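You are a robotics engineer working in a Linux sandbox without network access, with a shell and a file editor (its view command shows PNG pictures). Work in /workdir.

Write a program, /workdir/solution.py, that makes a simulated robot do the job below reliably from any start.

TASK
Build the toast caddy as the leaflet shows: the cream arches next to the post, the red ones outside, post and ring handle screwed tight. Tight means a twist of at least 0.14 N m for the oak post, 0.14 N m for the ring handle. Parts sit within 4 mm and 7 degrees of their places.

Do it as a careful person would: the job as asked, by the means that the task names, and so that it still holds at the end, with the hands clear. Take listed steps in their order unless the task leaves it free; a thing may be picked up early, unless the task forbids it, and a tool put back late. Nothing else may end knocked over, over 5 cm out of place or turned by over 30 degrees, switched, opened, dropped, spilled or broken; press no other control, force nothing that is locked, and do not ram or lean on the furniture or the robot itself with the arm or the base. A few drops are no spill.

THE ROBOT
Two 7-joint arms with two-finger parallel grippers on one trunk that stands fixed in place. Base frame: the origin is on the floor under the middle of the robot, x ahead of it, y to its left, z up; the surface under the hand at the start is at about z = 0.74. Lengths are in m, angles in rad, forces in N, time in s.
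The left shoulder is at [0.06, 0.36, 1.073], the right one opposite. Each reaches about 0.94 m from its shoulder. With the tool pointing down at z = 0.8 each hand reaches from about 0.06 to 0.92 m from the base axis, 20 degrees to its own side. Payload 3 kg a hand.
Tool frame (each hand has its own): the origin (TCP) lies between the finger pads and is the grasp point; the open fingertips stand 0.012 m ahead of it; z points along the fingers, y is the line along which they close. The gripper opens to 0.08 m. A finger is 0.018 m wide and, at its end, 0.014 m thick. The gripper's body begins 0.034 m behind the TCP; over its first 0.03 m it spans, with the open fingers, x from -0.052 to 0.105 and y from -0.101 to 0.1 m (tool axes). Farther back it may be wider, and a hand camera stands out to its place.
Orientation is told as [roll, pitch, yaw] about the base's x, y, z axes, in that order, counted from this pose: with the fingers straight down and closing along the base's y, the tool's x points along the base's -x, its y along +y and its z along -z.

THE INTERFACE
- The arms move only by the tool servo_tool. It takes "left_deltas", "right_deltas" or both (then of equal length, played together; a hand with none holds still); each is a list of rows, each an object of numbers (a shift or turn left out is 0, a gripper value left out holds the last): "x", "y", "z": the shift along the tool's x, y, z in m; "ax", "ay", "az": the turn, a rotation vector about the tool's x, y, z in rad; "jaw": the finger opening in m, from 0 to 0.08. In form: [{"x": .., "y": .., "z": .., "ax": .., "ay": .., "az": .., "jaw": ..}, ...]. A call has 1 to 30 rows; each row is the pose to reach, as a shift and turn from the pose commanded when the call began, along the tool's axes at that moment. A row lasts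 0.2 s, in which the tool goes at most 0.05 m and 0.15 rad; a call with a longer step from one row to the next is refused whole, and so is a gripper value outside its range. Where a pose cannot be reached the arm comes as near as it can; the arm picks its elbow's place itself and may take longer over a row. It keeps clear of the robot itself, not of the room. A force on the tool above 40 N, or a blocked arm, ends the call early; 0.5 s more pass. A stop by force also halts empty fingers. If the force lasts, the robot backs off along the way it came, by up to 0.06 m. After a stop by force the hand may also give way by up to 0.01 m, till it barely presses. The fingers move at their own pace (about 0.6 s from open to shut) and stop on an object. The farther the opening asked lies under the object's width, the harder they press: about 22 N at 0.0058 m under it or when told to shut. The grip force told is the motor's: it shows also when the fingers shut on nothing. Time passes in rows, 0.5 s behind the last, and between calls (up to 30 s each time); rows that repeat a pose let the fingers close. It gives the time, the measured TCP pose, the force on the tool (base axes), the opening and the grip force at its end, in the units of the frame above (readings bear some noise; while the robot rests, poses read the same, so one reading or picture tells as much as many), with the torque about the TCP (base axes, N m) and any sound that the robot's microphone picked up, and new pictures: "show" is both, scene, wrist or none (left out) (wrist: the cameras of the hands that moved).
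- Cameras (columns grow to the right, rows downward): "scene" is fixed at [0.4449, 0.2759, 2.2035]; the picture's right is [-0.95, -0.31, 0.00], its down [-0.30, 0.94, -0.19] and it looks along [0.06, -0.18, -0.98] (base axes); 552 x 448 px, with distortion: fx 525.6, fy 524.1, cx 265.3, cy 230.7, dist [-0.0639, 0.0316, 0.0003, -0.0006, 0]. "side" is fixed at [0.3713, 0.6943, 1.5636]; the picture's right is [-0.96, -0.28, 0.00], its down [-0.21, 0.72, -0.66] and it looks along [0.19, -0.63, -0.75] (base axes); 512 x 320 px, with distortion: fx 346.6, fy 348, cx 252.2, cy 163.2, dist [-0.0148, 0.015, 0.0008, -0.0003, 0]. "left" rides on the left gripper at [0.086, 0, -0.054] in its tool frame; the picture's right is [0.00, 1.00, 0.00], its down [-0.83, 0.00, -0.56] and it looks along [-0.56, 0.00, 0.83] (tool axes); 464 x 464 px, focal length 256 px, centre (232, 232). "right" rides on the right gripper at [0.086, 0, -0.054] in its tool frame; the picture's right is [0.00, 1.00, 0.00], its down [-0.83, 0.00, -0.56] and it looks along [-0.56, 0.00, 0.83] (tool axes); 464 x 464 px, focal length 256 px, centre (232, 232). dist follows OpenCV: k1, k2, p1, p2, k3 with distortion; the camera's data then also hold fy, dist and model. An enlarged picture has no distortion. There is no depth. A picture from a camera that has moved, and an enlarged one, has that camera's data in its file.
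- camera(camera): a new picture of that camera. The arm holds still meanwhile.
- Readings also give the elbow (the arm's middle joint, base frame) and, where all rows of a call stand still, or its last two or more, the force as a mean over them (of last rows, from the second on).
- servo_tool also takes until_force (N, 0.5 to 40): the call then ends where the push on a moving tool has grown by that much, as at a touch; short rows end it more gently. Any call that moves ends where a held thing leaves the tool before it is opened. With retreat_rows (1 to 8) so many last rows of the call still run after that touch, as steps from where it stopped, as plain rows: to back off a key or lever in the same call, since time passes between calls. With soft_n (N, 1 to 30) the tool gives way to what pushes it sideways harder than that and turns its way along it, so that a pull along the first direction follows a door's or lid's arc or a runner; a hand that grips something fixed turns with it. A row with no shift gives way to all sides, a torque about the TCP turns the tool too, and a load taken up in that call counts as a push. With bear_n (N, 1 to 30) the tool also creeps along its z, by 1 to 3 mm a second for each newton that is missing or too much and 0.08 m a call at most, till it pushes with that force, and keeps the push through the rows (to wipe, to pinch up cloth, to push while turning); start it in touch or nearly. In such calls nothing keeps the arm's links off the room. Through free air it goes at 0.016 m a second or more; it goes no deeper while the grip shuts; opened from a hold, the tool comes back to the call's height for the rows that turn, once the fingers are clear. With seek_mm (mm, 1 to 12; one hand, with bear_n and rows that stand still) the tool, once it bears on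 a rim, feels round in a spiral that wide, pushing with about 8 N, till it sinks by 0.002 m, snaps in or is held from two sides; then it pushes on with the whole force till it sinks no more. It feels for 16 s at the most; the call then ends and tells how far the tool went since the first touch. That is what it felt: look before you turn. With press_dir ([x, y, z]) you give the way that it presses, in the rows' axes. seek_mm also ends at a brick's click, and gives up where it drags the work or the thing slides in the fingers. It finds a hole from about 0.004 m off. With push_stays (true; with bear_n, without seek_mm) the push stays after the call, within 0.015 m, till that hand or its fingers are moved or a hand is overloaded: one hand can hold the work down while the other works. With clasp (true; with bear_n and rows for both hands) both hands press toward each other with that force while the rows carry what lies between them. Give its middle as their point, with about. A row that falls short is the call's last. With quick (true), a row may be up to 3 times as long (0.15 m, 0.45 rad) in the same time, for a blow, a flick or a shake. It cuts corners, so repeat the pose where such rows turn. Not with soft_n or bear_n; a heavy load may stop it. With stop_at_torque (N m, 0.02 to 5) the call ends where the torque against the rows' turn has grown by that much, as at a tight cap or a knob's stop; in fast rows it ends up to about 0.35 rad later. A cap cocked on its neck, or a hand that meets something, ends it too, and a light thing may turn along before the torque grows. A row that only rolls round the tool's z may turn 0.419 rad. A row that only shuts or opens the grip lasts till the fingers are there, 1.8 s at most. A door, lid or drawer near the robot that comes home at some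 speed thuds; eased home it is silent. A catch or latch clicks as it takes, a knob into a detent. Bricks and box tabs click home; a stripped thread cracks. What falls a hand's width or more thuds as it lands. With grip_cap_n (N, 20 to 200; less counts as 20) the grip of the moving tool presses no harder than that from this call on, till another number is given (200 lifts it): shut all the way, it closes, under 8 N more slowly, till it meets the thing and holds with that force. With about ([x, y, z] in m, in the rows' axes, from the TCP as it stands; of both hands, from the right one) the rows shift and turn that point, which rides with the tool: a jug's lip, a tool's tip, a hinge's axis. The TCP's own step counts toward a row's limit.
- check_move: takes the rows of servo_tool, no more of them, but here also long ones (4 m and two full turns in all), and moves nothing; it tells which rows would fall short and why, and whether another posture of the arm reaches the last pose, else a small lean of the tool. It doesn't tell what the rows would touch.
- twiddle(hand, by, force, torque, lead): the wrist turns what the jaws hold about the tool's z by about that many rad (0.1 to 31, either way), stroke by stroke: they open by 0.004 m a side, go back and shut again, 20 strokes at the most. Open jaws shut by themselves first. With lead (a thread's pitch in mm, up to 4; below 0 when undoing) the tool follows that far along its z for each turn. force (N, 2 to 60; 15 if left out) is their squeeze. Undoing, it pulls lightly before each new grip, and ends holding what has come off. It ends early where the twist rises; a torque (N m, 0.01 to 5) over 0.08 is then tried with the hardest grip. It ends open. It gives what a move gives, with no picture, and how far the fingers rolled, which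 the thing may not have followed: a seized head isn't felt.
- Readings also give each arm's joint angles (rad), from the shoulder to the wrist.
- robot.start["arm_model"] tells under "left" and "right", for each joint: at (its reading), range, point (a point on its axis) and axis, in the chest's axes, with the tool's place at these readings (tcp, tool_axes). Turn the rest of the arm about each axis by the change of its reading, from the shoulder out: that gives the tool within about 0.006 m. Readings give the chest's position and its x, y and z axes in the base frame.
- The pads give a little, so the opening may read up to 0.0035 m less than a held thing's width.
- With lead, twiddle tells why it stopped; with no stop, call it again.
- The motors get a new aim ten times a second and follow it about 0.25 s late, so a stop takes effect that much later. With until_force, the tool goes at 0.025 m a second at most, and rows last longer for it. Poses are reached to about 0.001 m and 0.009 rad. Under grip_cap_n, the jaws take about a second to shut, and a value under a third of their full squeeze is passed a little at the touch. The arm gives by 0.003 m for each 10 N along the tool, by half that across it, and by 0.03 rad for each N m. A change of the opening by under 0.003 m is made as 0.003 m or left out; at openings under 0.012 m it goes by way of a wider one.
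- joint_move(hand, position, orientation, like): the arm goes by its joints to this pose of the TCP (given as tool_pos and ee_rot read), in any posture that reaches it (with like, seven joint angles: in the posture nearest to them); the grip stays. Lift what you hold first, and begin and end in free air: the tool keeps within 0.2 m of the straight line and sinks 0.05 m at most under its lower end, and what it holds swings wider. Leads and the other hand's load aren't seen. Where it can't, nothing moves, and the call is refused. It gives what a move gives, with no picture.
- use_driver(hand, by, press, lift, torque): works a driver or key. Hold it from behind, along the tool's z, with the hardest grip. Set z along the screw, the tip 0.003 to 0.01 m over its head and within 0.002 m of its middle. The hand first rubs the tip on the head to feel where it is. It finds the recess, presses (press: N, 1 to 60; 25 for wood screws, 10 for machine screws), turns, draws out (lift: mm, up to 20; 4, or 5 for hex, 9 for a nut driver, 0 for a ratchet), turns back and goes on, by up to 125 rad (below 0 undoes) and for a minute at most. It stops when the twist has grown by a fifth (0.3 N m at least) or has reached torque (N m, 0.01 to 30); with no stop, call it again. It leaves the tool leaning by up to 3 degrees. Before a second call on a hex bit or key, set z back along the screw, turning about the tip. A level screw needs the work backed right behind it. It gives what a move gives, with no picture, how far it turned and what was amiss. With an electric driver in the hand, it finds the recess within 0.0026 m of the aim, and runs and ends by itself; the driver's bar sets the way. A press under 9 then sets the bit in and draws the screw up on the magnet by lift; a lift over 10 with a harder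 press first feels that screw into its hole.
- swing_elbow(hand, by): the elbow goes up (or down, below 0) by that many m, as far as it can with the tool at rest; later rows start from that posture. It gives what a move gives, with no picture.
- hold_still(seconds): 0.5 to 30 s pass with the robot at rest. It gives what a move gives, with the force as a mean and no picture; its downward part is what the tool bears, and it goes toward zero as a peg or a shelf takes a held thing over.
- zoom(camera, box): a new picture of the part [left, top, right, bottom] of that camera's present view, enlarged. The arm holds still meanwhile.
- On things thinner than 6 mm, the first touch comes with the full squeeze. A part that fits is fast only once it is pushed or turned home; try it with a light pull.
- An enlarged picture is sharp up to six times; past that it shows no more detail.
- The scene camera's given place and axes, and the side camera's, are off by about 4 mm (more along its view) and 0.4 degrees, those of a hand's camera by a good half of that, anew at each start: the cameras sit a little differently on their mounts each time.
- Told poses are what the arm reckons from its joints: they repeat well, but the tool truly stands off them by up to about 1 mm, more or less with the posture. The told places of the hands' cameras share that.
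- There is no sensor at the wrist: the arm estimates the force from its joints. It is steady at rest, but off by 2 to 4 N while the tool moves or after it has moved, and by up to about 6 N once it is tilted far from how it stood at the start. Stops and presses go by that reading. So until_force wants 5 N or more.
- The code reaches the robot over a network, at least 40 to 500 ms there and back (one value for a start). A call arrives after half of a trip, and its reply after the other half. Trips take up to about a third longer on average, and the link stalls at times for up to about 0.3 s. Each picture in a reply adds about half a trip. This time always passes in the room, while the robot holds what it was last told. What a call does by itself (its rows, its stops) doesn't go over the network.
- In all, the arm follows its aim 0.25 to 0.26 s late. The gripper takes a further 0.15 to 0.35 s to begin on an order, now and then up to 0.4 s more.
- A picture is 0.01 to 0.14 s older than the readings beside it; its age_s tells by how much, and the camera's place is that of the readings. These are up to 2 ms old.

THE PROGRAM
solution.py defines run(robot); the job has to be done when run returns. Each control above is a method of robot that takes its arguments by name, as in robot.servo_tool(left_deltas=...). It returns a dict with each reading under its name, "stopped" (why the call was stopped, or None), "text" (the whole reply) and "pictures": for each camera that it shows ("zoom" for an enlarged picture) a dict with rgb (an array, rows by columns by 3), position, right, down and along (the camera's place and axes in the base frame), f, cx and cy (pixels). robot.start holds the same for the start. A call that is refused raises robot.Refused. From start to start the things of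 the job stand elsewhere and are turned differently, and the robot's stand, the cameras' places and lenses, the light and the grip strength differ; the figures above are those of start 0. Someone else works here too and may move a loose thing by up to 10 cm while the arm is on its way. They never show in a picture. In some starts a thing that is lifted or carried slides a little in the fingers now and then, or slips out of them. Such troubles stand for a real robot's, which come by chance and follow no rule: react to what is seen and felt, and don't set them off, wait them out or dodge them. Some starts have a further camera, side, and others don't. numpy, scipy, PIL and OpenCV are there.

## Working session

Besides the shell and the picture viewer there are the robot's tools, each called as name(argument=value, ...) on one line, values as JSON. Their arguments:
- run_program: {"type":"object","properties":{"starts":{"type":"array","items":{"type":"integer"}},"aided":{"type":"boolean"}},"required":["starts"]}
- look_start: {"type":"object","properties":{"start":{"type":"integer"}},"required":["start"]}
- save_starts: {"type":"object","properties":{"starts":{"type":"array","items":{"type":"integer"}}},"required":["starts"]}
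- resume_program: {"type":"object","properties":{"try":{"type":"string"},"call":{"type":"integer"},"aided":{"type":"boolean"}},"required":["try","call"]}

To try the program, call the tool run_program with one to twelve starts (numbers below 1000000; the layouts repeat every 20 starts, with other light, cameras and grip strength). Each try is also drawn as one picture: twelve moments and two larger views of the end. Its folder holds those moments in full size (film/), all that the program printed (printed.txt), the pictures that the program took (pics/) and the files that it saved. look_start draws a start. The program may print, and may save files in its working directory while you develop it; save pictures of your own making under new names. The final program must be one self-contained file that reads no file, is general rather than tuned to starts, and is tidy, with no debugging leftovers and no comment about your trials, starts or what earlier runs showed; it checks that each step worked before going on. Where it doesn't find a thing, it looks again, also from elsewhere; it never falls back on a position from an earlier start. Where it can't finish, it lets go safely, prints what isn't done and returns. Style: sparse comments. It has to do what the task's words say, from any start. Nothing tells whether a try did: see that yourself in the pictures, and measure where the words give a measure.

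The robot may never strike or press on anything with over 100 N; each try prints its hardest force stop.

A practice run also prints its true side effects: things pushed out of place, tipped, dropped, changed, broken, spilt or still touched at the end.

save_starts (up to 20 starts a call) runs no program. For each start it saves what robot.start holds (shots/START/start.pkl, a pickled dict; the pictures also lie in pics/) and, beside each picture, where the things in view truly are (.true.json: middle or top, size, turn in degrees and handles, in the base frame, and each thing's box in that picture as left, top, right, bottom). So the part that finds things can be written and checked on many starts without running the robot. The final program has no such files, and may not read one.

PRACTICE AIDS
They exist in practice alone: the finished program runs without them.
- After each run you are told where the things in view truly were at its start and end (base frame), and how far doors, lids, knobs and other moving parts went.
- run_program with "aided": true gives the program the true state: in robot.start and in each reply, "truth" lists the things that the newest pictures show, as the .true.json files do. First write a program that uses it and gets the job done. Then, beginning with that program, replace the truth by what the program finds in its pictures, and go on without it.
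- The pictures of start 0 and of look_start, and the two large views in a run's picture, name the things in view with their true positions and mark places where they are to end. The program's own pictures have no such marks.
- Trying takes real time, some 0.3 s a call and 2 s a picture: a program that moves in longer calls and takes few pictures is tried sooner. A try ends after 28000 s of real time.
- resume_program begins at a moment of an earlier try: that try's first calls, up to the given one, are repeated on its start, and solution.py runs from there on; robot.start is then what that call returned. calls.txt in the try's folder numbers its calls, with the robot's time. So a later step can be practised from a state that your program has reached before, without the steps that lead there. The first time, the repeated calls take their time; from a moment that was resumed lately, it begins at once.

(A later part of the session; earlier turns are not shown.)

```bash
cd /workdir/dev && ls && wc -l p*.py && cat build.sh && cat p4.py | sed -n 1,420p
```

```text
B013.pkl
a.txt
b.txt
ba.py
bad0.pkl
bad1.pkl
bak14
bak18
bak22
bak23
basic.py
build.sh
cal005.pkl
calib.py
col.py
collect.py
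data.py
dbg.py
dr.py
e1.py
e2.py
e3.py
e4.py
e5.py
e6.py
e7.py
e8.py
ed.py
exp.py
geo1.py
geo2.py
lg.sh
m.png
m2.png
mont.py
off.py
p1.py
p2.py
p2_old.py
p3.py
p4.py
scenes0.png
scenes1.png
sk.py
sub.py
t_a.py
t_aa.py
t_bad.py
t_base.py
t_chk.py
t_close.py
t_cream.py
t_fall.py
t_fb.py
t_find.py
t_geo.py
t_geo2.py
t_k.py
t_l2.py
t_leaf.py
t_n2.py
t_nudge.py
t_pd.py
t_plan.py
t_pot.py
t_ring.py
t_shape.py
t_stock.py
t_v.py
t_why.py
truth.py
   254 p1.py
   655 p2.py
   632 p2_old.py
   158 p3.py
   843 p4.py
  2542 total
#!/bin/bash
cd /workdir/dev
if [ "$1" = final ]; then cat p1.py p2.py p3.py p4.py | grep -v '#D$' > ../solution.py
else cat p1.py p2.py p3.py p4.py dbg.py "$@" > ../solution.py; fi
python -c "
import time; t=time.time(); exec(open('/workdir/solution.py').read()); __import__('sys').stdout.write('ok\n')"
# ---------------------------------------------------------------- the job

NEEDED = {TALL: 4, LOW: 4, JAM: 1, BUTTER: 1, TRAY: 2, RING: 1, POST: 1}
POST_PLACE = shift(z=SEAT)
HOVER, REACH = 0.026, 0.76
LEAD, THREAD = 0.001 / (2 * np.pi), 18.4


class Job:
    def __init__(self, robot):
        self.robot, self.state = robot, robot.start
        self.arms = [Arm(self, "left"), Arm(self, "right")]
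        self.base = self.level = self.leaflet = None
        self.boards = np.zeros((1, 3))
        self.loose, self.fitted, self.racks, self.tried, self.views = [], [], [], [], []
        self.rng = np.random.default_rng(0)

    def call(self, name, **arguments):
        reply = getattr(self.robot, name)(**arguments)
        if "clock" in reply:
            self.state = self.robot.hold_still(seconds=1.0) if "left the tool" in (reply["stopped"] or "") else reply
            for arm in self.arms:
                arm.feel()
        return reply

    def other(self, arm):
        return self.arms[arm is self.arms[0]]

    def nearer(self, part):
        return self.arms[int(part.centre[1] < 0)]

    # ---- what stands where

    def parts(self, without=None):
        return [p for p in self.loose if p is not without] + [Part(kind, self.base @ place) for kind, place in self.fitted]

    def missing(self, kind):
        return NEEDED[kind] - sum(part.kind is kind for part in self.parts())

    def points(self, without=None):
        clouds = [p.points for p in self.parts(without)] + [apply(T, CLOUDS["rack"]) for T in self.racks]
        clouds += [apply(T, CLOUDS[name]) for name, T in (("base", self.base), ("leaflet", self.leaflet)) if T is not None]
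        return np.concatenate(clouds + [self.boards])

    def pieces(self, around, without=None):
        return [piece for p in self.parts(without) if np.linalg.norm(p.centre - around) < 0.3 for piece in p.pieces]

    def sits(self, part, place, ease=1.0):
        D, straight = inv(self.base @ place) @ part.T, np.cos(0.115 * ease)
        any_way = part.kind is RING or len(part.kind.spins) > 2
        near = ease * (0.005 if part.kind in SCREWED else 0.004 if part.kind in ARCHES else 0.0032)
        return np.linalg.norm(D[:3, 3]) < near and D[2, 2] > straight and (any_way or abs(D[0, 0]) > straight)

    # ---- moving

    def route(self, arm, goal):
        """Up, across at the lowest clear height, and down."""
        start, points = arm.tool, self.points(arm.load)
        for height in np.arange(0.84, 1.2, 0.02):
            ends = [raised(start, height), raised(goal, height)]
            poses = [T for T in arm.path(ends, 0.6) if T[2, 3] > height - 1e-4]
            rooms = [min(clearance(points, T, 0.08)) for T in poses]
            if arm.load:
                rooms += [distance(apply(inv(T @ arm.grip), points), [arm.load.kind.cloud]) for T in poses]
                rooms += [apply(T @ arm.grip, arm.load.kind.cloud)[:, 2].min() - TABLE - 0.01 for T in poses]
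            if min(rooms) > 0.022:
                break
        return [T for T, end in zip(ends, (start, goal)) if T[2, 3] > end[2, 3] + 1e-4] + [goal]

    def travel(self, arm, goal, jaw=None):
        arm.go(*self.route(arm, goal), jaw=jaw)
        off, askew = gap(arm.tool, goal)
        if off > 0.006 or askew > 0.05:
            note("short", arm.name, off, askew, goal[:3, 3], arm.joints, arm.solve(goal), self.state["stopped"])  #D
            raise Trouble(f"the {arm.name} hand did not get where it should")

    def leeway(self, arm, goal):
        """The least room that the arm leaves to the other one on its way to the goal."""
        other = self.other(arm)
        theirs = other.spheres(other.tool, other.joints)
        return min(apart(arm.spheres(T, arm.solve(T)[0]), theirs) for T in arm.path(self.route(arm, goal)))

    def park(self, arm):
        """Send the arm home; if the other one is in its way, that goes first."""
        if gap(arm.tool, arm.home)[0] > 0.02:
            other, room = self.other(arm), self.leeway(arm, arm.home)
            if room < 0.025 and self.leeway(other, other.home) > room + 0.01:
                note("  other first", other.name, room)  #D
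                other.go(*self.route(other, other.home))
            arm.go(*self.route(arm, arm.home))

    def unwind(self):
        for arm in self.arms:
            if arm.wound:
                self.park(arm)
                self.park(self.other(arm))
                note("unwind", arm.name, arm.joints, arm.wound)  #D
                self.call("joint_move", hand=arm.name, position=arm.read("tool_pos").tolist(),
                          orientation=arm.read("ee_rot").tolist(), like=arm.solve(arm.tool)[0].tolist())

    # ---- looking

    def look(self, arm, around=None, radius=0.0):
        if around is None:
            view = View(self.call("camera", camera=arm.name)["pictures"][arm.name], arm)
        else:
            sight = Sight(arm.tool @ LENS)
            half = int(np.clip(radius / sight.scale(around), 40, 232))
            u, v = (int(c) for c in np.clip(sight.project(around), half, 464 - half))
            reply = self.call("zoom", camera=arm.name, box=[u - half, v - half, u + half, v + half])
            view = View(reply["pictures"]["zoom"], arm)
        other = self.other(arm)
        return view.behind(moved(hand_pieces(other.width), other.tool))

    def vantage(self, arm, part, lenses, across=None, marks=None):
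        """Bring a hand's camera to see a part from another side than these lenses do.

        It should look partly along the direction across, and see the marks as well."""
        other, centre = self.other(arm), part.centre
        points, theirs = self.points(part), other.spheres(other.tool, other.joints, part.kind in SCREWED)
        blocking = self.pieces(centre, part) + moved(hand_pieces(other.width), other.tool)
        rays, options = [unit(centre - lens[:3, 3]) for lens in lenses], []
        for yaw, far, pitch in self.rng.uniform([-np.pi, 0.27, -0.3], [np.pi, 0.5, 0.4], (240, 3)):
            P = looking_at(centre, far, yaw, pitch)
            q, margin = arm.solve(P)
            room = apart(arm.spheres(P, q), theirs)
            if margin < 0.02 or room < 0.01 or min(clearance(points, P, 0.08)) < 0.025:
                continue
            sight = Sight(P @ LENS, 300, (116, 116), (232, 232)).behind(blocking)
            ray = sight.lens[:3, 2]
            parallax = min([0.6] + [np.linalg.norm(np.cross(ray, r)) for r in rays])
            worth = sight.shows(part.points[::7]).mean() * parallax / 0.6
            if across is not None:
                worth *= 0.3 + min(abs(ray @ across), 0.55)
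            if marks is not None:
                worth *= 0.3 + 0.7 * min(sight.behind(part.pieces).shows(marks).mean() / 0.5, 1)
            ease = 0.3 * min(margin, 0.4) + 2 * min(room, 0.06) - 0.03 * np.abs(q - arm.joints).max() - 0.5 * far
            options.append((worth + ease, P))
        for _, P in best_first(options)[:24]:
            if self.leeway(arm, P) > 0.005 and arm.reaches(*self.route(arm, P)):
                note("  vantage", len(options), _, max(o[0] for o in options))  #D
                return arm.go(*self.route(arm, P), jaw=0.08)
        raise Trouble(f"no place from which to see the {part.kind.name}")

    def look_round(self, part, radius):
        """Four views of a part from different sides, by the nearer hand."""
        arm = self.nearer(part)
        self.park(self.other(arm))
        views = []
        for _ in range(4):
            self.vantage(arm, part, [view.lens for view in views])
            views.append(self.look(arm, part.centre, radius))
        return views

    def overview(self, vary):
        views = []
        for arm in self.arms:
            self.park(self.other(arm))
            for x, y, pitch in ((0.38, 0.40, 0.05), (0.62, 0.40, 0.3), (0.52, 0.12, 0.3)):
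                dx, dy, yaw = vary * self.rng.uniform(-1, 1, 3) * [0.06, 0.08, 0.8]
                arm.go(*self.route(arm, tool_down((x + dx, y * arm.side + dy, 1.08), yaw, pitch)), jaw=0.08)
                views.append(self.look(arm))
        return views

    def follow_base(self, views, search=True):
        """Find the base again; of its two alike ways round, keep the one that is in use."""
        covered, enough = [view.behind(self.pieces(self.base[:3, 3])) for view in views], 0.5 - 0.016 * len(self.fitted)
        T, share = fit_base(covered, self.base, reaches=(0.007, 0.004, 0.002, 0.0012))
        note("  base", (T[:3, 3] - self.base[:3, 3]) * 1e3, np.degrees(yaw_of(inv(self.base) @ T)), share)  #D
        if search and share < enough:
            T, share = find_loaded(views, self.base, self.fitted) if len(self.fitted) > 4 else find_base(views)
            enough -= 0.1 * (len(self.fitted) <= 4)
            note("find base", share)  #D
        if share >= enough:
            self.base = shift(*T[:2, 3], self.level) @ rz(yaw_of(T) + np.pi * (T[:3, 0] @ self.base[:3, 0] < 0))
        return share >= enough

    def watch(self, arm):
        return self.follow_base([self.look(arm, self.base[:3, 3], 0.21)])

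    def prepare(self):
        for attempt in range(4):
            views = self.overview(attempt > 0)
            for arm in self.arms:
                wood = np.concatenate([v.tint[v.mask("wood") * v.free > 0.5] for v in views if v.arm is arm])
                arm.cast = np.median(wood, axis=0) - WOOD if len(wood) else arm.cast
            self.base, share = find_base(views[2::3])
            if share > 0.35 and all(self.calibrate(arm) for arm in self.arms[::-1]):
                break
        else:
            raise Trouble("the base was not found")
        for view in views:
            view.lens, view.masks = nudged(view.told, np.zeros(3), view.arm.mount), {}
        self.level, self.leaflet, self.boards = self.base[2, 3], find_leaflet(views), find_boards(views)
        self.take_stock(views, NEEDED, 1)
        self.racks = [p.T for p in self.loose if p.kind in ARCHES]

    def calibrate(self, arm):
        self.park(self.other(arm))
        views = []
        for yaw, pitch, far in ((0.9, -0.1, 0.29), (0, 0.3, 0.3), (-1.3, 0, 0.28), (-2.6, 0.1, 0.3)):
            arm.go(*self.route(arm, looking_at(self.base[:3, 3], far, yaw * arm.side, pitch)))
            views.append(self.look(arm, self.base[:3, 3], 0.19))
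        self.base, used = calibrate(views, self.base)
        note("calibrated", used, arm.mount * 1e3, arm.cast, self.base[2, 3] * 1e3 - 740)  #D
        return used >= 2

    def hide_fixtures(self, views):
        for view in views:
            view.hide(moved(STUD, self.base))
            view.hide([] if self.leaflet is None else moved(LEAFLET, self.leaflet), 0.04)

    def take_stock(self, views, kinds, rests=None):
        """Look for the parts that are not accounted for."""
        self.views = views
        self.hide_fixtures(views)
        for kind in kinds:
            for view in views:
                view.hide([piece for part in self.parts() for piece in part.pieces], 0.004)
            found = find(views, kind, kind.rests[:rests], self.missing(kind))
            note("stock", kind.name, *((round(m, 2), apply(T, kind.centre) * 1e3, round(T[2, 2], 2)) for m, T in found))  #D
            self.loose += [Part(kind, T) for mark, T in found if mark > 0.8 * kind.sure]

    def search(self, views, part, near, reach):
        """Find a part in any pose, with others of its kind blanked out; true if it shows."""
        kind, twins = part.kind, []
        for twin in (p for p in self.parts(part) if p.kind is kind and p.known):
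            mark, T = track([view.behind(self.pieces(twin.centre, twin)) for view in views], kind, twin.T, 0.4 * FALLEN)
            twins += moved(kind.pieces, T if mark > kind.sure and gap(T, twin.T)[0] < 0.008 else twin.T)
        views = [view.behind(self.pieces(near, part)) for view in views]
        for view in views:
            view.hide(twins, 0.005)
        others = np.concatenate([p.points for p in self.parts(part)] + [np.zeros((1, 3))])
        mark, T = track(views, kind, part.T, 0.5 * FALLEN)
        found = [(1.1 * mark, T)] + find_fallen(views, kind, others, near, reach)
        mark, T = max(found, key=lambda item: item[0])
        note("search", kind.name, mark, apply(T, kind.centre) * 1e3, T[:3, 2], [round(m, 2) for m, _ in found], shot=(views, kind, T)); keep(self, views, part, near, T)  #D
        part.T, part.known, part.upset = T, True, True
        return mark > max(kind.sure, 0.22)

    def locate(self, part):
        """Look round where the part should be, and again if it shows only at the edge of the pictures."""
        for _ in range(3):
            near, views = part.centre, self.look_round(part, 0.17)
            self.follow_base(views, search=False)
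            self.hide_fixtures(views)
            if not self.search(views, part, near, 0.22):
                return self.loose.remove(part)
            if np.linalg.norm((part.centre - near)[:2]) < 0.11:
                return

    def survey(self, kind):
        """Look over the whole table for a lost part, then closely where it seems to be."""
        views, before = self.overview(True), list(self.loose)
        self.follow_base(views[2::3])
        self.take_stock([copy(view) for view in views], [kind])
        if self.missing(kind):
            part = Part(kind, self.base)
            self.hide_fixtures(views)
            self.search(views, part, np.array([0.6, 0, TABLE]), np.array([0.36, 0.7]))
            self.loose.append(part)
        for part in [p for p in self.loose if p not in before]:
            self.locate(part)

    # ---- choosing grasps

    def fittings(self, arm, part, grip, width, place):
        """Rated ways to set the part at its place, best first."""
        points, found = self.points(part), []
        for spin in part.kind.spins:
            T = shift(z=ENTRY[part.kind][1] - 0.002) @ self.base @ place @ spin @ inv(grip)
            score = rating(arm, points, [T, shift(z=0.03) @ T], width + 0.003)
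            if score is not None and part.kind in SCREWED:
                score += 0.3 * min(arm.winding(arm.solve(T)[0])[0] - 3.7, 0)
            if score is not None:
                found.append((score - 0.8 * arm.side * T[1, 2], place @ spin))
        return best_first(found)

    def reachable(self, arm, fits, grip):
        return next((spun for _, spun in fits[:6] if arm.reaches(*self.route(arm, self.base @ spun @ inv(grip)))), None)

    def plans(self, arm, part, place, pinches=False):
        """Ways to pick the part up: with grasps that can fit it, or with any pinch."""
        if part.centre[1] * arm.side < -0.15:
            return []
        points, floor, found = self.points(None if pinches else part), part.floor, []
        points = points[np.linalg.norm(points - part.centre, axis=1) < 0.25]

        def rated(grasp, picks):
            for G in picks:
                T = part.T @ G
                score = rating(arm, points, [T, T @ shift(z=-0.04), shift(z=0.03) @ T], grasp.opening, floor)
                if score is not None:
                    yield score, G

        def add(score, grasp, G, fits):
            score -= sum(np.all(np.less(gap(part.T @ G, other), (0.012, 0.6))) for other in self.tried)
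            score -= np.linalg.norm((self.base @ place)[:3, 3] - (self.other(arm) if pinches else arm).points[0])
            found.append(Plan(score + self.rng.normal(0, 0.02), arm, part, grasp, G, fits))

        for grasp, ease in pinch_grasps(part) if pinches else ():
            skews = [np.zeros(3), *self.rng.uniform(-1, 1, (5, 3)) * [0.3, 0.12, 0.3]]
            for score, G in islice(rated(grasp, (grasp.pose @ pose(R=turn(skew)) for skew in skews)), 1):
                add(score + ease - 3 * gap(G, grasp.pose)[1], grasp, G, [])
        for grasp in () if pinches else GRASPS[part.kind]:
            picks = best_first(rated(grasp, [spin @ grasp.pose for spin in part.kind.spins]))[:4]
            fits = self.fittings(arm, part, inv(grasp.pose), grasp.width, place) if picks else []
            for score, G in picks if fits else ():
                add(min(score, fits[0][0]) + 0.3 * (score + fits[0][0]) - grasp.cost, grasp, G, fits)
        return found

    def options(self, parts, place):
        """Plans, best first: those that fit a part at once, then those for a hand-over, then any."""
        for plan in best_first(plan for part in parts for arm in self.arms for plan in self.plans(arm, part, place))[:30]:
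            self.park(self.other(plan.arm))
            if plan.score > 0 and self.reachable(plan.arm, plan.fits, inv(plan.grasp.pose)) is not None:
                yield plan
        plans = best_first(plan for part in parts for arm in self.arms for plan in self.plans(arm, part, place, True))
        for plan in takewhile(lambda plan: plan.score > plans[0].score - 1.2, plans[:80]):
            if self.exchanges(plan.arm, plan.part, inv(plan.pick), plan.grasp.width, place):
                yield plan
        yield from sorted(plans[:40], key=lambda plan: self.rng.normal(-plan.score, 0.25))

    def choose(self, kind, place):
        """A part that has fallen goes first, as it may be in the way."""
        self.unwind()
        for upset in (True, False) if len(self.tried) < 4 else ():
            for plan in self.options([p for p in self.loose if p.kind is kind and p.upset == upset], place):
                arm, T = plan.arm, plan.part.T @ plan.pick
                self.park(self.other(arm))
                if arm.reaches(*self.route(arm, T @ shift(z=-0.04)), T):
                    note("chose", arm.name, kind.name, plan.part.centre * 1e3, plan.score, len(plan.fits), plan.grasp.width, plan.grasp.pose[:3, 3] * 1e3, T[:3, 2])  #D
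                    return plan
        self.tried = []
        for part in (p for p in self.loose if p.kind is kind):
            part.known = False
            if part.upset:
                self.nudge(part, place)
        raise Trouble(f"no {kind.name} in sight that can be picked up")

    def nudges(self, part, place):
        """Ways to shove a hemmed-in part toward the open, or a tray that is nearly home the rest of the way."""
        points, own, found = self.points(part), part.points, []
        points = points[np.linalg.norm(points - part.centre, axis=1) < 0.2]
        walls, rest = cKDTree(points[points[:, 2] > part.floor + 0.002]), (self.base @ place - part.T)[:2, 3]

        def room(T):
            return min(clearance(points, T, 0.003, part.floor))

        for heading, yaw, pitch, roll in self.rng.uniform(-1, 1, (2500, 4)) * [np.pi, np.pi, 0.7, 0.4]:
            homing = part.kind is TRAY and np.linalg.norm(rest) < 0.03 and heading > 2
            way = np.r_[unit(rest), 0] if homing else rz(heading)[:3, 0]
            first = tool_down(self.rng.choice(own) + 0.007 * UP, yaw, pitch) @ rx(roll)
            while distance(apply(inv(first), own), [SHUT]) < 0.003:
                first = pose(-0.002 * way) @ first
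            if min(room(first), clearance(own, first, 0.003)[1]) < 0.002:
                continue
            steps = np.linspace(0, np.linalg.norm(rest) + 0.001 if homing else self.rng.uniform(0.02, 0.08), 8)
            steps = list(takewhile(lambda s: room(pose((s + 0.005) * way) @ first) > 0.002, steps))
            if len(steps) > 4:
                rooms = np.array([np.minimum(walls.query(own[::4] + s * way)[0], 0.04) for s in steps])
                touching = (rooms < 0.004).mean(1)
                worth = 100 * (rooms[-1] - rooms[0]).mean() + 10 * steps[-1] - 25 * (touching.max() - touching[0])
                found.append((len(steps) if homing else worth, first, pose((steps[-1] + 0.005) * way) @ first))
        return best_first(found)

    def nudge(self, part, place):
        arm = self.nearer(part)
        self.park(self.other(arm))
        for _, first, last in self.nudges(part, place)[:20]:
            above = shift(z=0.035) @ first
            if rating(arm, self.points(), [above], 0.003) is not None and arm.reaches(*self.route(arm, above), first, last):
                note("nudge", arm.name, first[:3, 3] * 1e3, last[:3, 3] * 1e3, first[:3, 2])  #D
                self.travel(arm, above, 0.003)
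                if arm.go(first, speed=0.07, until_force=7):
                    arm.go(last, speed=0.09, until_force=8)
                part.T = pose(arm.tool[:3, 3] - first[:3, 3]) @ part.T
                return arm.go(arm.tool @ shift(z=-0.04), speed=0.4)

    def exchanges(self, giver, part, grip, width, place):
        """Ways for the other hand to take a held part over: its grasp, and where the giver holds out the part."""
        taker, found = self.other(giver), []
        hand = apply(inv(grip), cloud(hand_pieces(width + 0.012), 0.006, 300))
        for grasp in GRASPS[part.kind]:
            pieces = hand_pieces(grasp.opening)
            rooms = [(min(distance(apply(inv(G @ shift(z=-back)), hand), pieces) for back in (0, 0.02, 0.04)), G)
                     for G in (spin @ grasp.pose for spin in part.kind.spins)]
            rooms = [(room, G) for room, G in rooms if room > 0.004]
            if rooms and self.fittings(taker, part, inv(grasp.pose), grasp.width, place):
                found += [(score + 40 * room - grasp.cost, grasp, G, T)
                          for room, G in rooms for score, T in self.meetings(giver, grip @ G)]
        return best_first(found)

    def meeting_points(self):
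        """Well over the table, in case the part falls; better beside the caddy than over it."""
        points = np.mgrid[0:1, -0.2:0.21:0.05, 1.03:1.04].reshape(3, -1).T + [self.base[0, 3] - 0.02, 0, 0]
        beside = np.max(np.abs(apply(inv(self.base), points)[:, :2]) - [0.13, 0.07], axis=1)
        return [(0.15, points[np.argmax(np.minimum(beside, 0.08) - 0.1 * np.abs(points[:, 1]))]), (0, points[4])]

    def meetings(self, giver, relative):
        """Rated poses for the giver at which the taker can stand at the relative pose."""
        taker, z = self.other(giver), relative[:3, 2]
        between, across = unit(UP + z + [1e-3, 0, 0]), unit(UP - z)
        across = unit(across - between * (across @ between))
        own = pose(R=np.c_[np.cross(across, between), across, between])
        for (bonus, point), yaw, roll in product(self.meeting_points(), (-0.5, 0, 0.5), (-0.25, 0, 0.25)):
            T = tool_down(point, yaw + np.pi * (giver.side > 0)) @ rx(roll) @ inv(own)
            margin = min(giver.solve(T)[1], taker.solve(T @ relative)[1])
            if margin > 0:
                yield bonus + min(margin, 0.5) - 0.2 * (T @ relative)[2, 2], T

    # ---- picking up and putting down

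    def take(self, arm, part, grasp, G, spread):
        """Find the part from two sides and close the fingers on it."""
        kind, views, part.known = part.kind, [], False
        self.vantage(arm, part, [part.T @ G @ shift(z=-0.04) @ LENS], (part.T @ G)[:3, 1])
        for step in range(2):
            views.append(self.look(arm, part.centre, kind.radius + 0.035).behind(self.pieces(part.centre, part)))
            mark, T = track(views, kind, part.T, spread)
```

```bash
cd /workdir/dev && cat p4.py | sed -n 420,850p
```

```text
            mark, T = track(views, kind, part.T, spread)
            if step:
                mark = min(mark, 2 * track(views[1:], kind, T, 0.1 * spread)[0])
            note("see", mark, (apply(T, kind.centre) - part.centre) * 1e3, np.degrees(gap(T, part.T)[1]), shot=(views, kind, T))  #D
            if mark < kind.sure:
                raise Trouble(f"the {kind.name} is not where it was")
            part.T = T @ rz(-yaw_of(inv(part.T) @ T)) if len(kind.spins) > 2 else T
            if not step:
                self.approach(arm, part.T @ G @ shift(z=-0.04), grasp.opening)
        goal = part.T @ G
        self.tried.append(goal)
        if arm.go(goal @ shift(z=-0.035), until_force=7):
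            arm.go(goal, speed=0.07, until_force=7)
        if gap(arm.tool, goal)[0] > 0.006:
            note("met", *offsets(inv(goal) @ arm.tool), arm.read("force"), arm.read("ft_torque"), clearance(self.points(part), goal, grasp.opening))  #D
            arm.go(arm.tool @ shift(z=-0.04), speed=0.4)
            raise Trouble(f"the fingers met something on the way to the {kind.name}")
        width = arm.jaw(0)
        note("grip", width, gap(arm.tool, goal)[0] * 1e3, self.state["stopped"])  #D
        if not -0.0045 < width - grasp.width < 0.002 or width < 0.0025:
            arm.jaw(max(grasp.opening, width + 0.006))
            arm.go(arm.tool @ shift(z=-0.04), speed=0.4)
            raise Trouble(f"the fingers did not close on the {kind.name}")
        offset = (inv(arm.tool) @ goal)[:3, 3] * [1, 0, 1]
        arm.load, arm.grasp, arm.grip = part, grasp, pose(offset) @ inv(grasp.pose)
        part.T = arm.tool @ arm.grip
        self.tried.pop()

    def approach(self, arm, goal, opening):
        if self.other(arm).load:
            arm.go(goal @ shift(z=-0.08), goal, jaw=opening)
        else:
            self.travel(arm, goal, opening)

    def grab(self, kind, place):
        _, arm, part, grasp, G, _ = self.choose(kind, place)
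        self.take(arm, part, grasp, G, FALLEN if part.upset else slack(kind, part.T))
        part.origin = part.T
        return arm

    def pick(self, kind, place):
        arm = self.grab(kind, place)
        start, T = arm.tool, arm.load.T
        if kind in ARCHES and T[2, 2] > 0.99:
            # An arch that leans would wedge in its slot and lift the rack.
            start = nudged(T, 0.009 * UP, np.r_[0, 0, 0, -T[2, 1], 0, 0]) @ inv(arm.grip)
        if not arm.go(start, start, shift(z=0.025) @ start, until_force=15):
            self.tried.append(arm.load.T @ arm.grasp.pose)
            self.let_go(arm)
            raise Trouble(f"the {kind.name} is caught on something")
        return arm

    def spots(self, arm, rest, near):
        """Poses for putting the held part down that way up: on bare table, a tray also turned where it stood."""
        part, kind, points = arm.load, arm.load.kind, self.points(arm.load)
        grid = np.mgrid[0.3:0.82:0.035, -0.63:0.64:0.035, TABLE:TABLE + 1].reshape(3, -1).T
        discs = grid[:, None] + np.r_[circle(0.5, 0, 6), circle(1, 0, 12)] * (kind.radius + 0.015)
        wood = np.array([view.shows(discs) & (sample(view.mask("wood"), view.project(discs)) > 0.5) for view in self.views])
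        bare, tall = grid[wood.all(2).any(0)], points[points[:, 2] > TABLE + 0.04][::5, :2]
        spots = sorted(bare, key=lambda p: np.linalg.norm(p - near) + 2 * max(self.base[0, 3] - 0.1 - p[0], 0)
                       - 3 * np.linalg.norm(tall - p[:2], axis=1).min(initial=0.13))
        rest = rz(yaw_of(part.origin @ inv(arm.grip)) - yaw_of(rest @ inv(arm.grip))) @ rest
        body = np.r_[kind.cloud, apply(inv(arm.grip), np.concatenate(finger_pieces(arm.width)))]
        for spot in [np.array([*near[:2], BOARD])] * (kind is TRAY and not part.upset) + spots:
            for yaw in (0, 1.57, -1.57, 0.8, -0.8):
                T = pose(spot) @ rz(yaw) @ rest @ pose(-kind.centre)
                T[2, 3] += spot[2] - apply(T, body)[:, 2].min()
                if distance(apply(inv(T), points[points[:, 2] > spot[2]]), [kind.cloud]) > 0.008:
                    yield T

    def landings(self, arm, place):
        """Tool poses for putting down; first those after which a direct grasp, or the other hand, can go on to the place."""
        part, points = arm.load, self.points(arm.load)
        rest = min((r @ spin for r in part.kind.rests for spin in part.kind.spins), key=lambda R: (R @ inv(arm.grip))[2, 2])
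        home, upright = apply(part.origin, part.kind.centre), rest[2, 2] > 0.9

        def clear(rest, near):
            for T in islice(self.spots(arm, rest, near), 200):
                part.T, goal = T, T @ inv(arm.grip)
                if rating(arm, points, [goal, shift(z=0.04) @ goal], arm.width + 0.008) is not None:
                    yield goal

        for goal in clear(rest, home if upright else np.array([0.6, 0, TABLE])) if place is not None else ():
            if (any(plan.score > 1.8 for hand in self.arms for plan in self.plans(hand, part, place)) if upright
                    else self.plans(self.other(arm), part, place, True)):
                yield goal
        yield from clear(rest, home)
        yield from clear(DOWN @ arm.grip, home)

    def put_down(self, arm, place=None):
        part = arm.load
        self.park(self.other(arm))
        goal = next((T for T in self.landings(arm, place) if arm.reaches(*self.route(arm, T))), None)
        if goal is None:
            raise Trouble(f"no room to put the {part.kind.name} down")
        note("put down", part.centre * 1e3, np.degrees(gap(part.T, part.origin)[1]))  #D
        arm.go(*self.route(arm, shift(z=0.025) @ goal))
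        arm.go(shift(z=-0.011) @ goal, speed=0.04, until_force=6)
        self.let_go(arm)
        part.known = part.upset = True

    def let_go(self, arm):
        part, width = arm.load, arm.width
        part.T, arm.load = arm.tool @ arm.grip, None
        points = self.points(part)
        roomy = (more for more in (0.016, 0.008) if clearance(points, arm.tool, width + more)[0] > 0.002)
        arm.jaw(width + next(roomy, 0.0035))
        arm.go(arm.tool @ shift(z=-0.02), speed=0.25)
        arm.go(arm.tool @ shift(z=-0.025))

    def hand_over(self, giver, place):
        taker, part = self.other(giver), giver.load
        self.park(taker)
        for _, grasp, G, T in self.exchanges(giver, part, giver.grip, giver.grasp.width, place)[:10]:
            if giver.reaches(*self.route(giver, T)):
                break
        else:
            return self.put_down(giver, place)
        self.travel(giver, T)
        part.T = giver.tool @ giver.grip
        note("hand over", [g is grasp for g in GRASPS[part.kind]].index(True), T[:3, 3] * 1e3, T[:3, 2], (T @ giver.grip @ G)[:3, 2])  #D
        self.take(taker, part, grasp, G, FALLEN)
        giver.load = None
        giver.jaw(giver.width + 0.016)
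        giver.go(giver.tool @ shift(z=-0.03), speed=0.3)
        giver.go(giver.tool @ shift(z=-0.08))
        self.park(giver)

    def fetch(self, kind, place):
        """Get a part into a hand that can bring it to its place."""
        for _ in range(5):
            arm = next((a for a in self.arms if a.load), None) or self.pick(kind, place)
            self.park(self.other(arm))
            fits = self.fittings(arm, arm.load, arm.grip, arm.width, place) if arm.grasp.cost is not None else []
            spun = self.reachable(arm, fits, arm.grip)
            if spun is not None:
                return arm, spun
            if fits and arm.wound:
                self.unwind()
            else:
                self.hand_over(arm, place)
        raise Trouble(f"the place for the {kind.name} is out of reach")

    # ---- fitting

    def sights(self, arm, part, place):
        """Both cameras' views of a place, brought to agree on the base (for the ring: on the post)."""
        ring = part.kind is RING
        around, anchor = apply(self.base @ place, [0, 0, 0.02 if ring else 0.03]), POST_PLACE if ring else np.eye(4)
        views, anchored = [self.look(a, around, 0.055 if ring else 0.1) for a in (arm, self.other(arm))], False
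        for view in views:
            was = self.base @ anchor
            if ring:
                T, share = fit_thing([view.behind(part.pieces)], POST, was, (0.003, 0.003, 0.001, 0.003, 0.003, 0.001))
            else:
                T, share = fit_base([view.behind(self.pieces(around))], was, (0.003, 0.003, 0.001, 0.002, 0.002, 0.01))
            note("   anchor", (T[:3, 3] - was[:3, 3]) * 1e3, share, shot=([view], POST if ring else None, T))  #D
            if share > 0.3 and anchored:
                view.lens = was @ inv(T) @ view.lens
            elif share > 0.3:
                self.base, anchored = T @ inv(anchor), True
        if not anchored:
            raise Trouble(f"the place for the {part.kind.name} does not show")
        return [view.behind(self.pieces(around, part)) for view in views]

    def measure(self, arm, place):
        """Find how the part lies in the fingers; it can slide and turn only between the pads."""
        part = arm.load
        part.T = arm.tool @ arm.grip
        views = self.sights(arm, part, place)
        self.hide_fixtures(views if part.kind is POST else [])
        closing = np.abs(arm.grip[1, :3]) > 0.7
        spread = np.r_[np.where(closing, 0.001, 0.004), np.where(closing, 0.02 if part.kind is POST else 0.07, 0.008)]
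        mark, T = track(views, part.kind, part.T, spread, inv(arm.grip)[:3, 3])
        if mark < 1.5 * part.kind.sure:
            mark, T = best_first([(mark, T), track(views, part.kind, part.T, 2.5 * spread, inv(arm.grip)[:3, 3])])[0]
        note("held", mark, "slid", *offsets(inv(part.T) @ T), "at", *offsets(inv(self.base @ place) @ T), shot=(views, part.kind, T))  #D
        if mark < 0.7 * part.kind.sure:
            raise Trouble(f"the {part.kind.name} does not show in the fingers")
        part.T, arm.grip = T, inv(arm.tool) @ T

    def insert(self, arm, place):
        part = arm.load
        entry, enough, play = ENTRY[part.kind]

        def over(height, lean=0.0):
            return self.base @ pose(place[:3, 3] + height * UP) @ ry(lean) @ pose(R=place[:3, :3]) @ inv(arm.grip)

        route = self.route(arm, over(entry + HOVER))
        arm.go(*route[:-1], raised(route[-1], route[0][2, 3]))
        part.T = arm.tool @ arm.grip
        self.watch(arm)
        hover = over(entry + HOVER)
        if not arm.go(raised(hover, arm.tool[2, 3]), hover, until_force=10) or gap(arm.tool, hover)[0] > 0.012:
            arm.go(shift(z=0.03) @ arm.tool, speed=0.3)
            raise Trouble(f"the {part.kind.name} did not get over its place")
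        part.T = arm.tool @ arm.grip
        edges = apply(self.base, BASE_POINTS[np.linalg.norm(BASE_POINTS[:, :2] - place[:2, 3], axis=1) < 0.1])
        self.vantage(self.other(arm), part, [arm.tool @ LENS], arm.tool[:3, 1], None if part.kind is RING else edges)
        for attempt, outward in enumerate((0, 0, 1, 1, 0, -1, 1, 1)):
            self.measure(arm, place)
            # Leaning an arch takes the fingers past a neighbour that leans toward them.
            lean = outward * np.copysign(0.045, place[0, 3]) * (part.kind in ARCHES)
            aside = shift(*play * np.sqrt(attempt) * leaning(2.4 * attempt)[::2])
            points = self.points(part)
            depths = (-0.002, 0.002, 0.005, 0.008) if part.kind in ARCHES else (-0.002,)
            depth = next((h for h in depths if clearance(points, over(h), arm.width + 0.003)[0] > 0), depths[-1])
            if arm.go(*(over(entry + h, lean) for h in (HOVER, 0.012, 0.003)[not lean:]), speed=0.3, until_force=9):
                heights = [entry + 0.002] * 2 + [*np.arange(entry, depth - 1e-4, -0.001)]
                arm.play([aside @ over(h, lean) for h in heights], until_force=6)
            height = (inv(self.base @ place) @ arm.tool @ arm.grip)[2, 3]
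            note("lowered", depth * 1e3, *offsets(inv(self.base @ place) @ arm.tool @ arm.grip), bool(self.state["stopped"]))  #D
            if height < enough:
                return
            arm.go(shift(z=entry + HOVER - height) @ arm.tool, speed=0.3)
        raise Trouble(f"the {part.kind.name} does not go in")

    def twist(self, arm, angle, sink):
        """Turn the held part clockwise about its own axis."""
        start, axis = arm.tool, (arm.tool @ arm.grip)[:3, 3]
        shares = np.linspace(0, 1, int(angle / 0.135) + 2)[1:]
        poses = [pose(axis - s * sink * UP) @ rz(-s * angle) @ pose(-axis) @ start for s in shares]
        arm.play(poses + poses[-1:])
        arm.load.turned += angle

    def regrip(self, arm, place):
        """Open, wind the wrist back as far as it goes, and shut again on the part that stands on its stud."""
        part, grasp = arm.load, GRASPS[arm.load.kind][0]
        standing, height = arm.tool @ arm.grip, (self.base @ place)[2, 3] + LEAD * max(THREAD - part.turned, 0)
        part.T, arm.load = pose([*standing[:2, 3], height]) @ rz(yaw_of(standing)), None
        arm.jaw(0.074 if part.kind is RING else grasp.opening)
        room, ahead = arm.winding(arm.joints)[1], yaw_of(part.T @ grasp.pose) - yaw_of(arm.tool)
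        back = room - (room - ahead) % (2 * np.pi / len(part.kind.spins))
        part.T = part.T @ rz(back - ahead)
        arm.play([part.T @ rz(a) @ grasp.pose for a in np.linspace(-back, 0, int(abs(back) / 0.135) + 2)])
        if not -0.0045 < arm.jaw(0) - grasp.width < 0.003:
            raise Trouble(f"the {part.kind.name} is not on its stud")
        arm.load, arm.grasp, arm.grip = part, grasp, inv(grasp.pose)

    def screw(self, arm, place):
        """Run the part down its thread, then go on in small steps under a light push until the twist has risen."""
        part, watcher = arm.load, self.other(arm)
        twists, limit = part.twists, max(part.turned, THREAD) + 7
        while part.turned < THREAD - 1.201:
            angle = min(max(arm.winding(arm.joints)[0], 0), THREAD - 1.2 - part.turned)
            self.twist(arm, angle, LEAD * angle)
            self.regrip(arm, place)
            note("stroke", part.turned, arm.width, arm.joints[6], arm.read("force"), *offsets(inv(self.base @ place) @ arm.tool @ arm.grip))  #D
        self.watch(watcher)
        heading, push = self.base, 0.0
        while part.turned < THREAD + 0.55 or np.mean(twists[-4:]) - np.mean(twists[:10]) < 0.24:
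            if arm.winding(arm.joints)[0] < 0.1:
                self.regrip(arm, place)
                push = 0.0
            sink = 0.002 if not push else 0.0003 * (arm.read("force")[2] < 5 and push < 0.005)
            self.twist(arm, 0.1, sink)
            push += sink
            twists.append(arm.read("ft_torque")[2])
            TW.append(f"{twists[-1] * 100:.0f}/{arm.read('force')[2]:.0f}")  #D
            if len(twists) > 12 and len(twists) % 3 == 0 and self.watch(watcher) and gap(self.base, heading)[1] > 0.1:
                break
            if part.turned > limit:
                raise Trouble(f"the {part.kind.name} does not come tight")
        note("tight", part.turned, *TW, arm.width, np.degrees(gap(self.base, heading)[1])); TW.clear()  #D
        self.watch(watcher)
        if part.kind is POST:
            self.draw_near(arm, push)
        part.tight = True

    def far_end(self):
        """Which end of the base is harder to reach, and how far it is from the nearer shoulder."""
        shoulders = np.array([arm.points[0] for arm in self.arms])
        reach = {s: np.linalg.norm((apply(self.base, [s * POT_X, 0, 0]) - shoulders)[:, :2], axis=1).min() for s in (1, -1)}
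        return max(reach.items(), key=lambda item: item[1])

    def draw_near(self, arm, push):
        """Slide the base lengthwise by its post until both ends are in reach."""
        end, reach = self.far_end()
        if reach > REACH + 0.005:
            self.park(self.other(arm))
            start, needed = shift(z=push + 0.001) @ arm.tool, (reach - REACH) / 0.85
            way = -end * np.clip(needed - 0.02, min(needed, 0.043), 0.09) * self.base[:3, 0]
            arm.go(start, pose(way) @ start, speed=0.08)
            self.base = shift(*(arm.tool - start)[:2, 3]) @ self.base
            arm.go(shift(z=-0.003) @ arm.tool, speed=0.05, until_force=6)
            arm.load.T = arm.tool @ arm.grip
            self.vantage(self.other(arm), arm.load, [arm.tool @ LENS], None, apply(self.base, BASE_POINTS))
            self.watch(self.other(arm))

    def check(self, arm, part, place):
        goal = self.base @ place
        part.T = goal @ rz(yaw_of(inv(goal) @ part.T))
        mark, part.T = track(self.sights(arm, part, place), part.kind, part.T, np.r_[0.002, 0.002, 0.004, 0.04, 0.04, 0.02])
        note("check", mark, *offsets(inv(self.base @ place) @ part.T))  #D
        if mark < part.kind.sure or not self.sits(part, place):
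            raise Trouble(f"the {part.kind.name} does not show in its place")

    def fit(self, kind, place):
        part = next((p for p in self.loose if p.kind is kind and p.known and self.sits(p, place)), None)
        if not part or kind in SCREWED and not part.tight:
            if part:
                arm = self.grab(kind, place)
            else:
                arm, spun = self.fetch(kind, place)
                self.insert(arm, spun)
                part = arm.load
                part.turned, part.twists, part.tight = 0.0, [], False
            try:
                if kind in SCREWED:
                    self.screw(arm, place)
            finally:
                if arm.load:
                    self.let_go(arm)
            self.check(arm, part, place)
        self.loose.remove(part)
        self.fitted.append((kind, place @ rz(yaw_of(inv(self.base @ place) @ part.T)) if kind is RING else place))
        self.tried = []
        note("FITTED", kind.name)  #D

    # ---- the whole

    def steps(self):
        """The leaflet's steps; of two ends of the base, the one that is harder to reach comes first."""
        far, left = self.far_end()[0], np.copysign(1, self.base[1, 0])
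        steps = [(POST, POST_PLACE)] + [(TRAY, shift(s * TRAY_X, 0, DECK)) for s in (far, -far)]
        for kind, slots in ((TALL, SLOTS[:2]), (LOW, SLOTS[2:])):
            steps += [(kind, shift(s * x, 0, DECK) @ rz(np.pi / 2)) for s in (far, -far) for x in slots]
        steps += [(BUTTER, shift(left * POT_X, 0, DECK)), (JAM, shift(-left * POT_X, 0, DECK))]
        return steps + [(RING, shift(z=SEAT + 0.112))]

    def back_off(self):
        """Draw empty hands back from whatever they are at."""
        for arm in self.arms:
            if not arm.load and arm.read("grasp_force") > 5:
                arm.jaw(arm.width + 0.012)
                arm.go(arm.tool @ shift(z=-0.04), speed=0.4)
            elif not arm.load and self.other(arm).load and gap(arm.tool, self.other(arm).tool)[0] < 0.2:
                arm.go(arm.tool @ shift(z=-0.06), speed=0.5)

    def empty_hands(self):
        self.back_off()
        for arm in self.arms:
            if arm.load:
                self.put_down(arm)

    def recover(self, kind):
        """See again where the base and the parts in doubt are."""
        arm = self.arms[int(self.base[1, 3] < 0)]
        self.park(self.other(arm))
        arm.go(*self.route(arm, looking_at(self.base[:3, 3], 0.37, self.rng.uniform(-0.8, 0.8), 0.25)), jaw=0.08)
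        if not self.follow_base([self.look(arm, self.base[:3, 3], 0.25)]):
            self.follow_base(self.overview(True)[2::3])
        for part in [p for p in self.loose if not p.known]:
            self.locate(part)
        if self.missing(kind):
            self.survey(kind)

    def do(self, kind, place):
        held = 0
        for attempt in range(20):
            try:
                self.back_off()
                self.unwind()
                held = held + 1 if any(arm.load for arm in self.arms) else 0
                if held > 2:
                    self.empty_hands()
                if not any(arm.load for arm in self.arms) and (attempt or not all(p.known for p in self.loose)):
                    self.recover(kind)
                return self.fit(kind, place)
            except (Trouble, self.robot.Refused) as trouble:
                print(f"{trouble}; trying again")
        raise Trouble(f"the {kind.name} could not be fitted")

    def review(self):
        """Look at the caddy from all sides; a part that is clearly not in its place counts as loose again."""
        views = self.look_round(Part(POST, self.base @ POST_PLACE), 0.2)
        if not self.follow_base(views):
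            return False
        for _ in range(len(self.fitted) - 1):
            kind, place = self.fitted.pop(1)
            part = Part(kind, self.base @ place)
            mark, part.T = track([view.behind(self.pieces(part.centre)) for view in views], kind, part.T, 0.4 * FALLEN)
            note("review", kind.name, mark, *offsets(inv(self.base @ place) @ part.T))  #D
            if mark > 0.5 * kind.sure and self.sits(part, place, 1.8):
                self.fitted.append((kind, place))
            else:
                part.T, part.known, part.tight = self.base @ place, False, True
                self.loose.append(part)
        return not self.loose

    def fill(self, steps):
        for kind, place in steps:
            if skip(self, kind):  #D
                continue  #D
            if not any(k is kind and gap(T, place)[0] < 0.001 for k, T in self.fitted):
                self.do(kind, place)

    def build(self):
        self.prepare()
        steps = self.steps()
        self.fill(steps)
        for _ in range(4):
            if self.review():
                return
            self.fill(steps)
        raise Trouble("not every part shows in its place")


def run(robot):
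    job = Job(robot)
    try:
        job.build()
        print("The toast caddy is built.")
    except (Trouble, robot.Refused) as trouble:
        missing = {kind.name: count - sum(k is kind for k, _ in job.fitted) for kind, count in NEEDED.items()}
        print(f"Not done: {trouble}. Not fitted:", ", ".join(f"{n} {name}" for name, n in missing.items() if n))
    finally:  #D
        dump()  #D
    try:
        job.empty_hands()
        for arm in job.arms:
            job.park(arm)
    except (Trouble, robot.Refused) as trouble:
        print(f"The hands are not clear: {trouble}")
```

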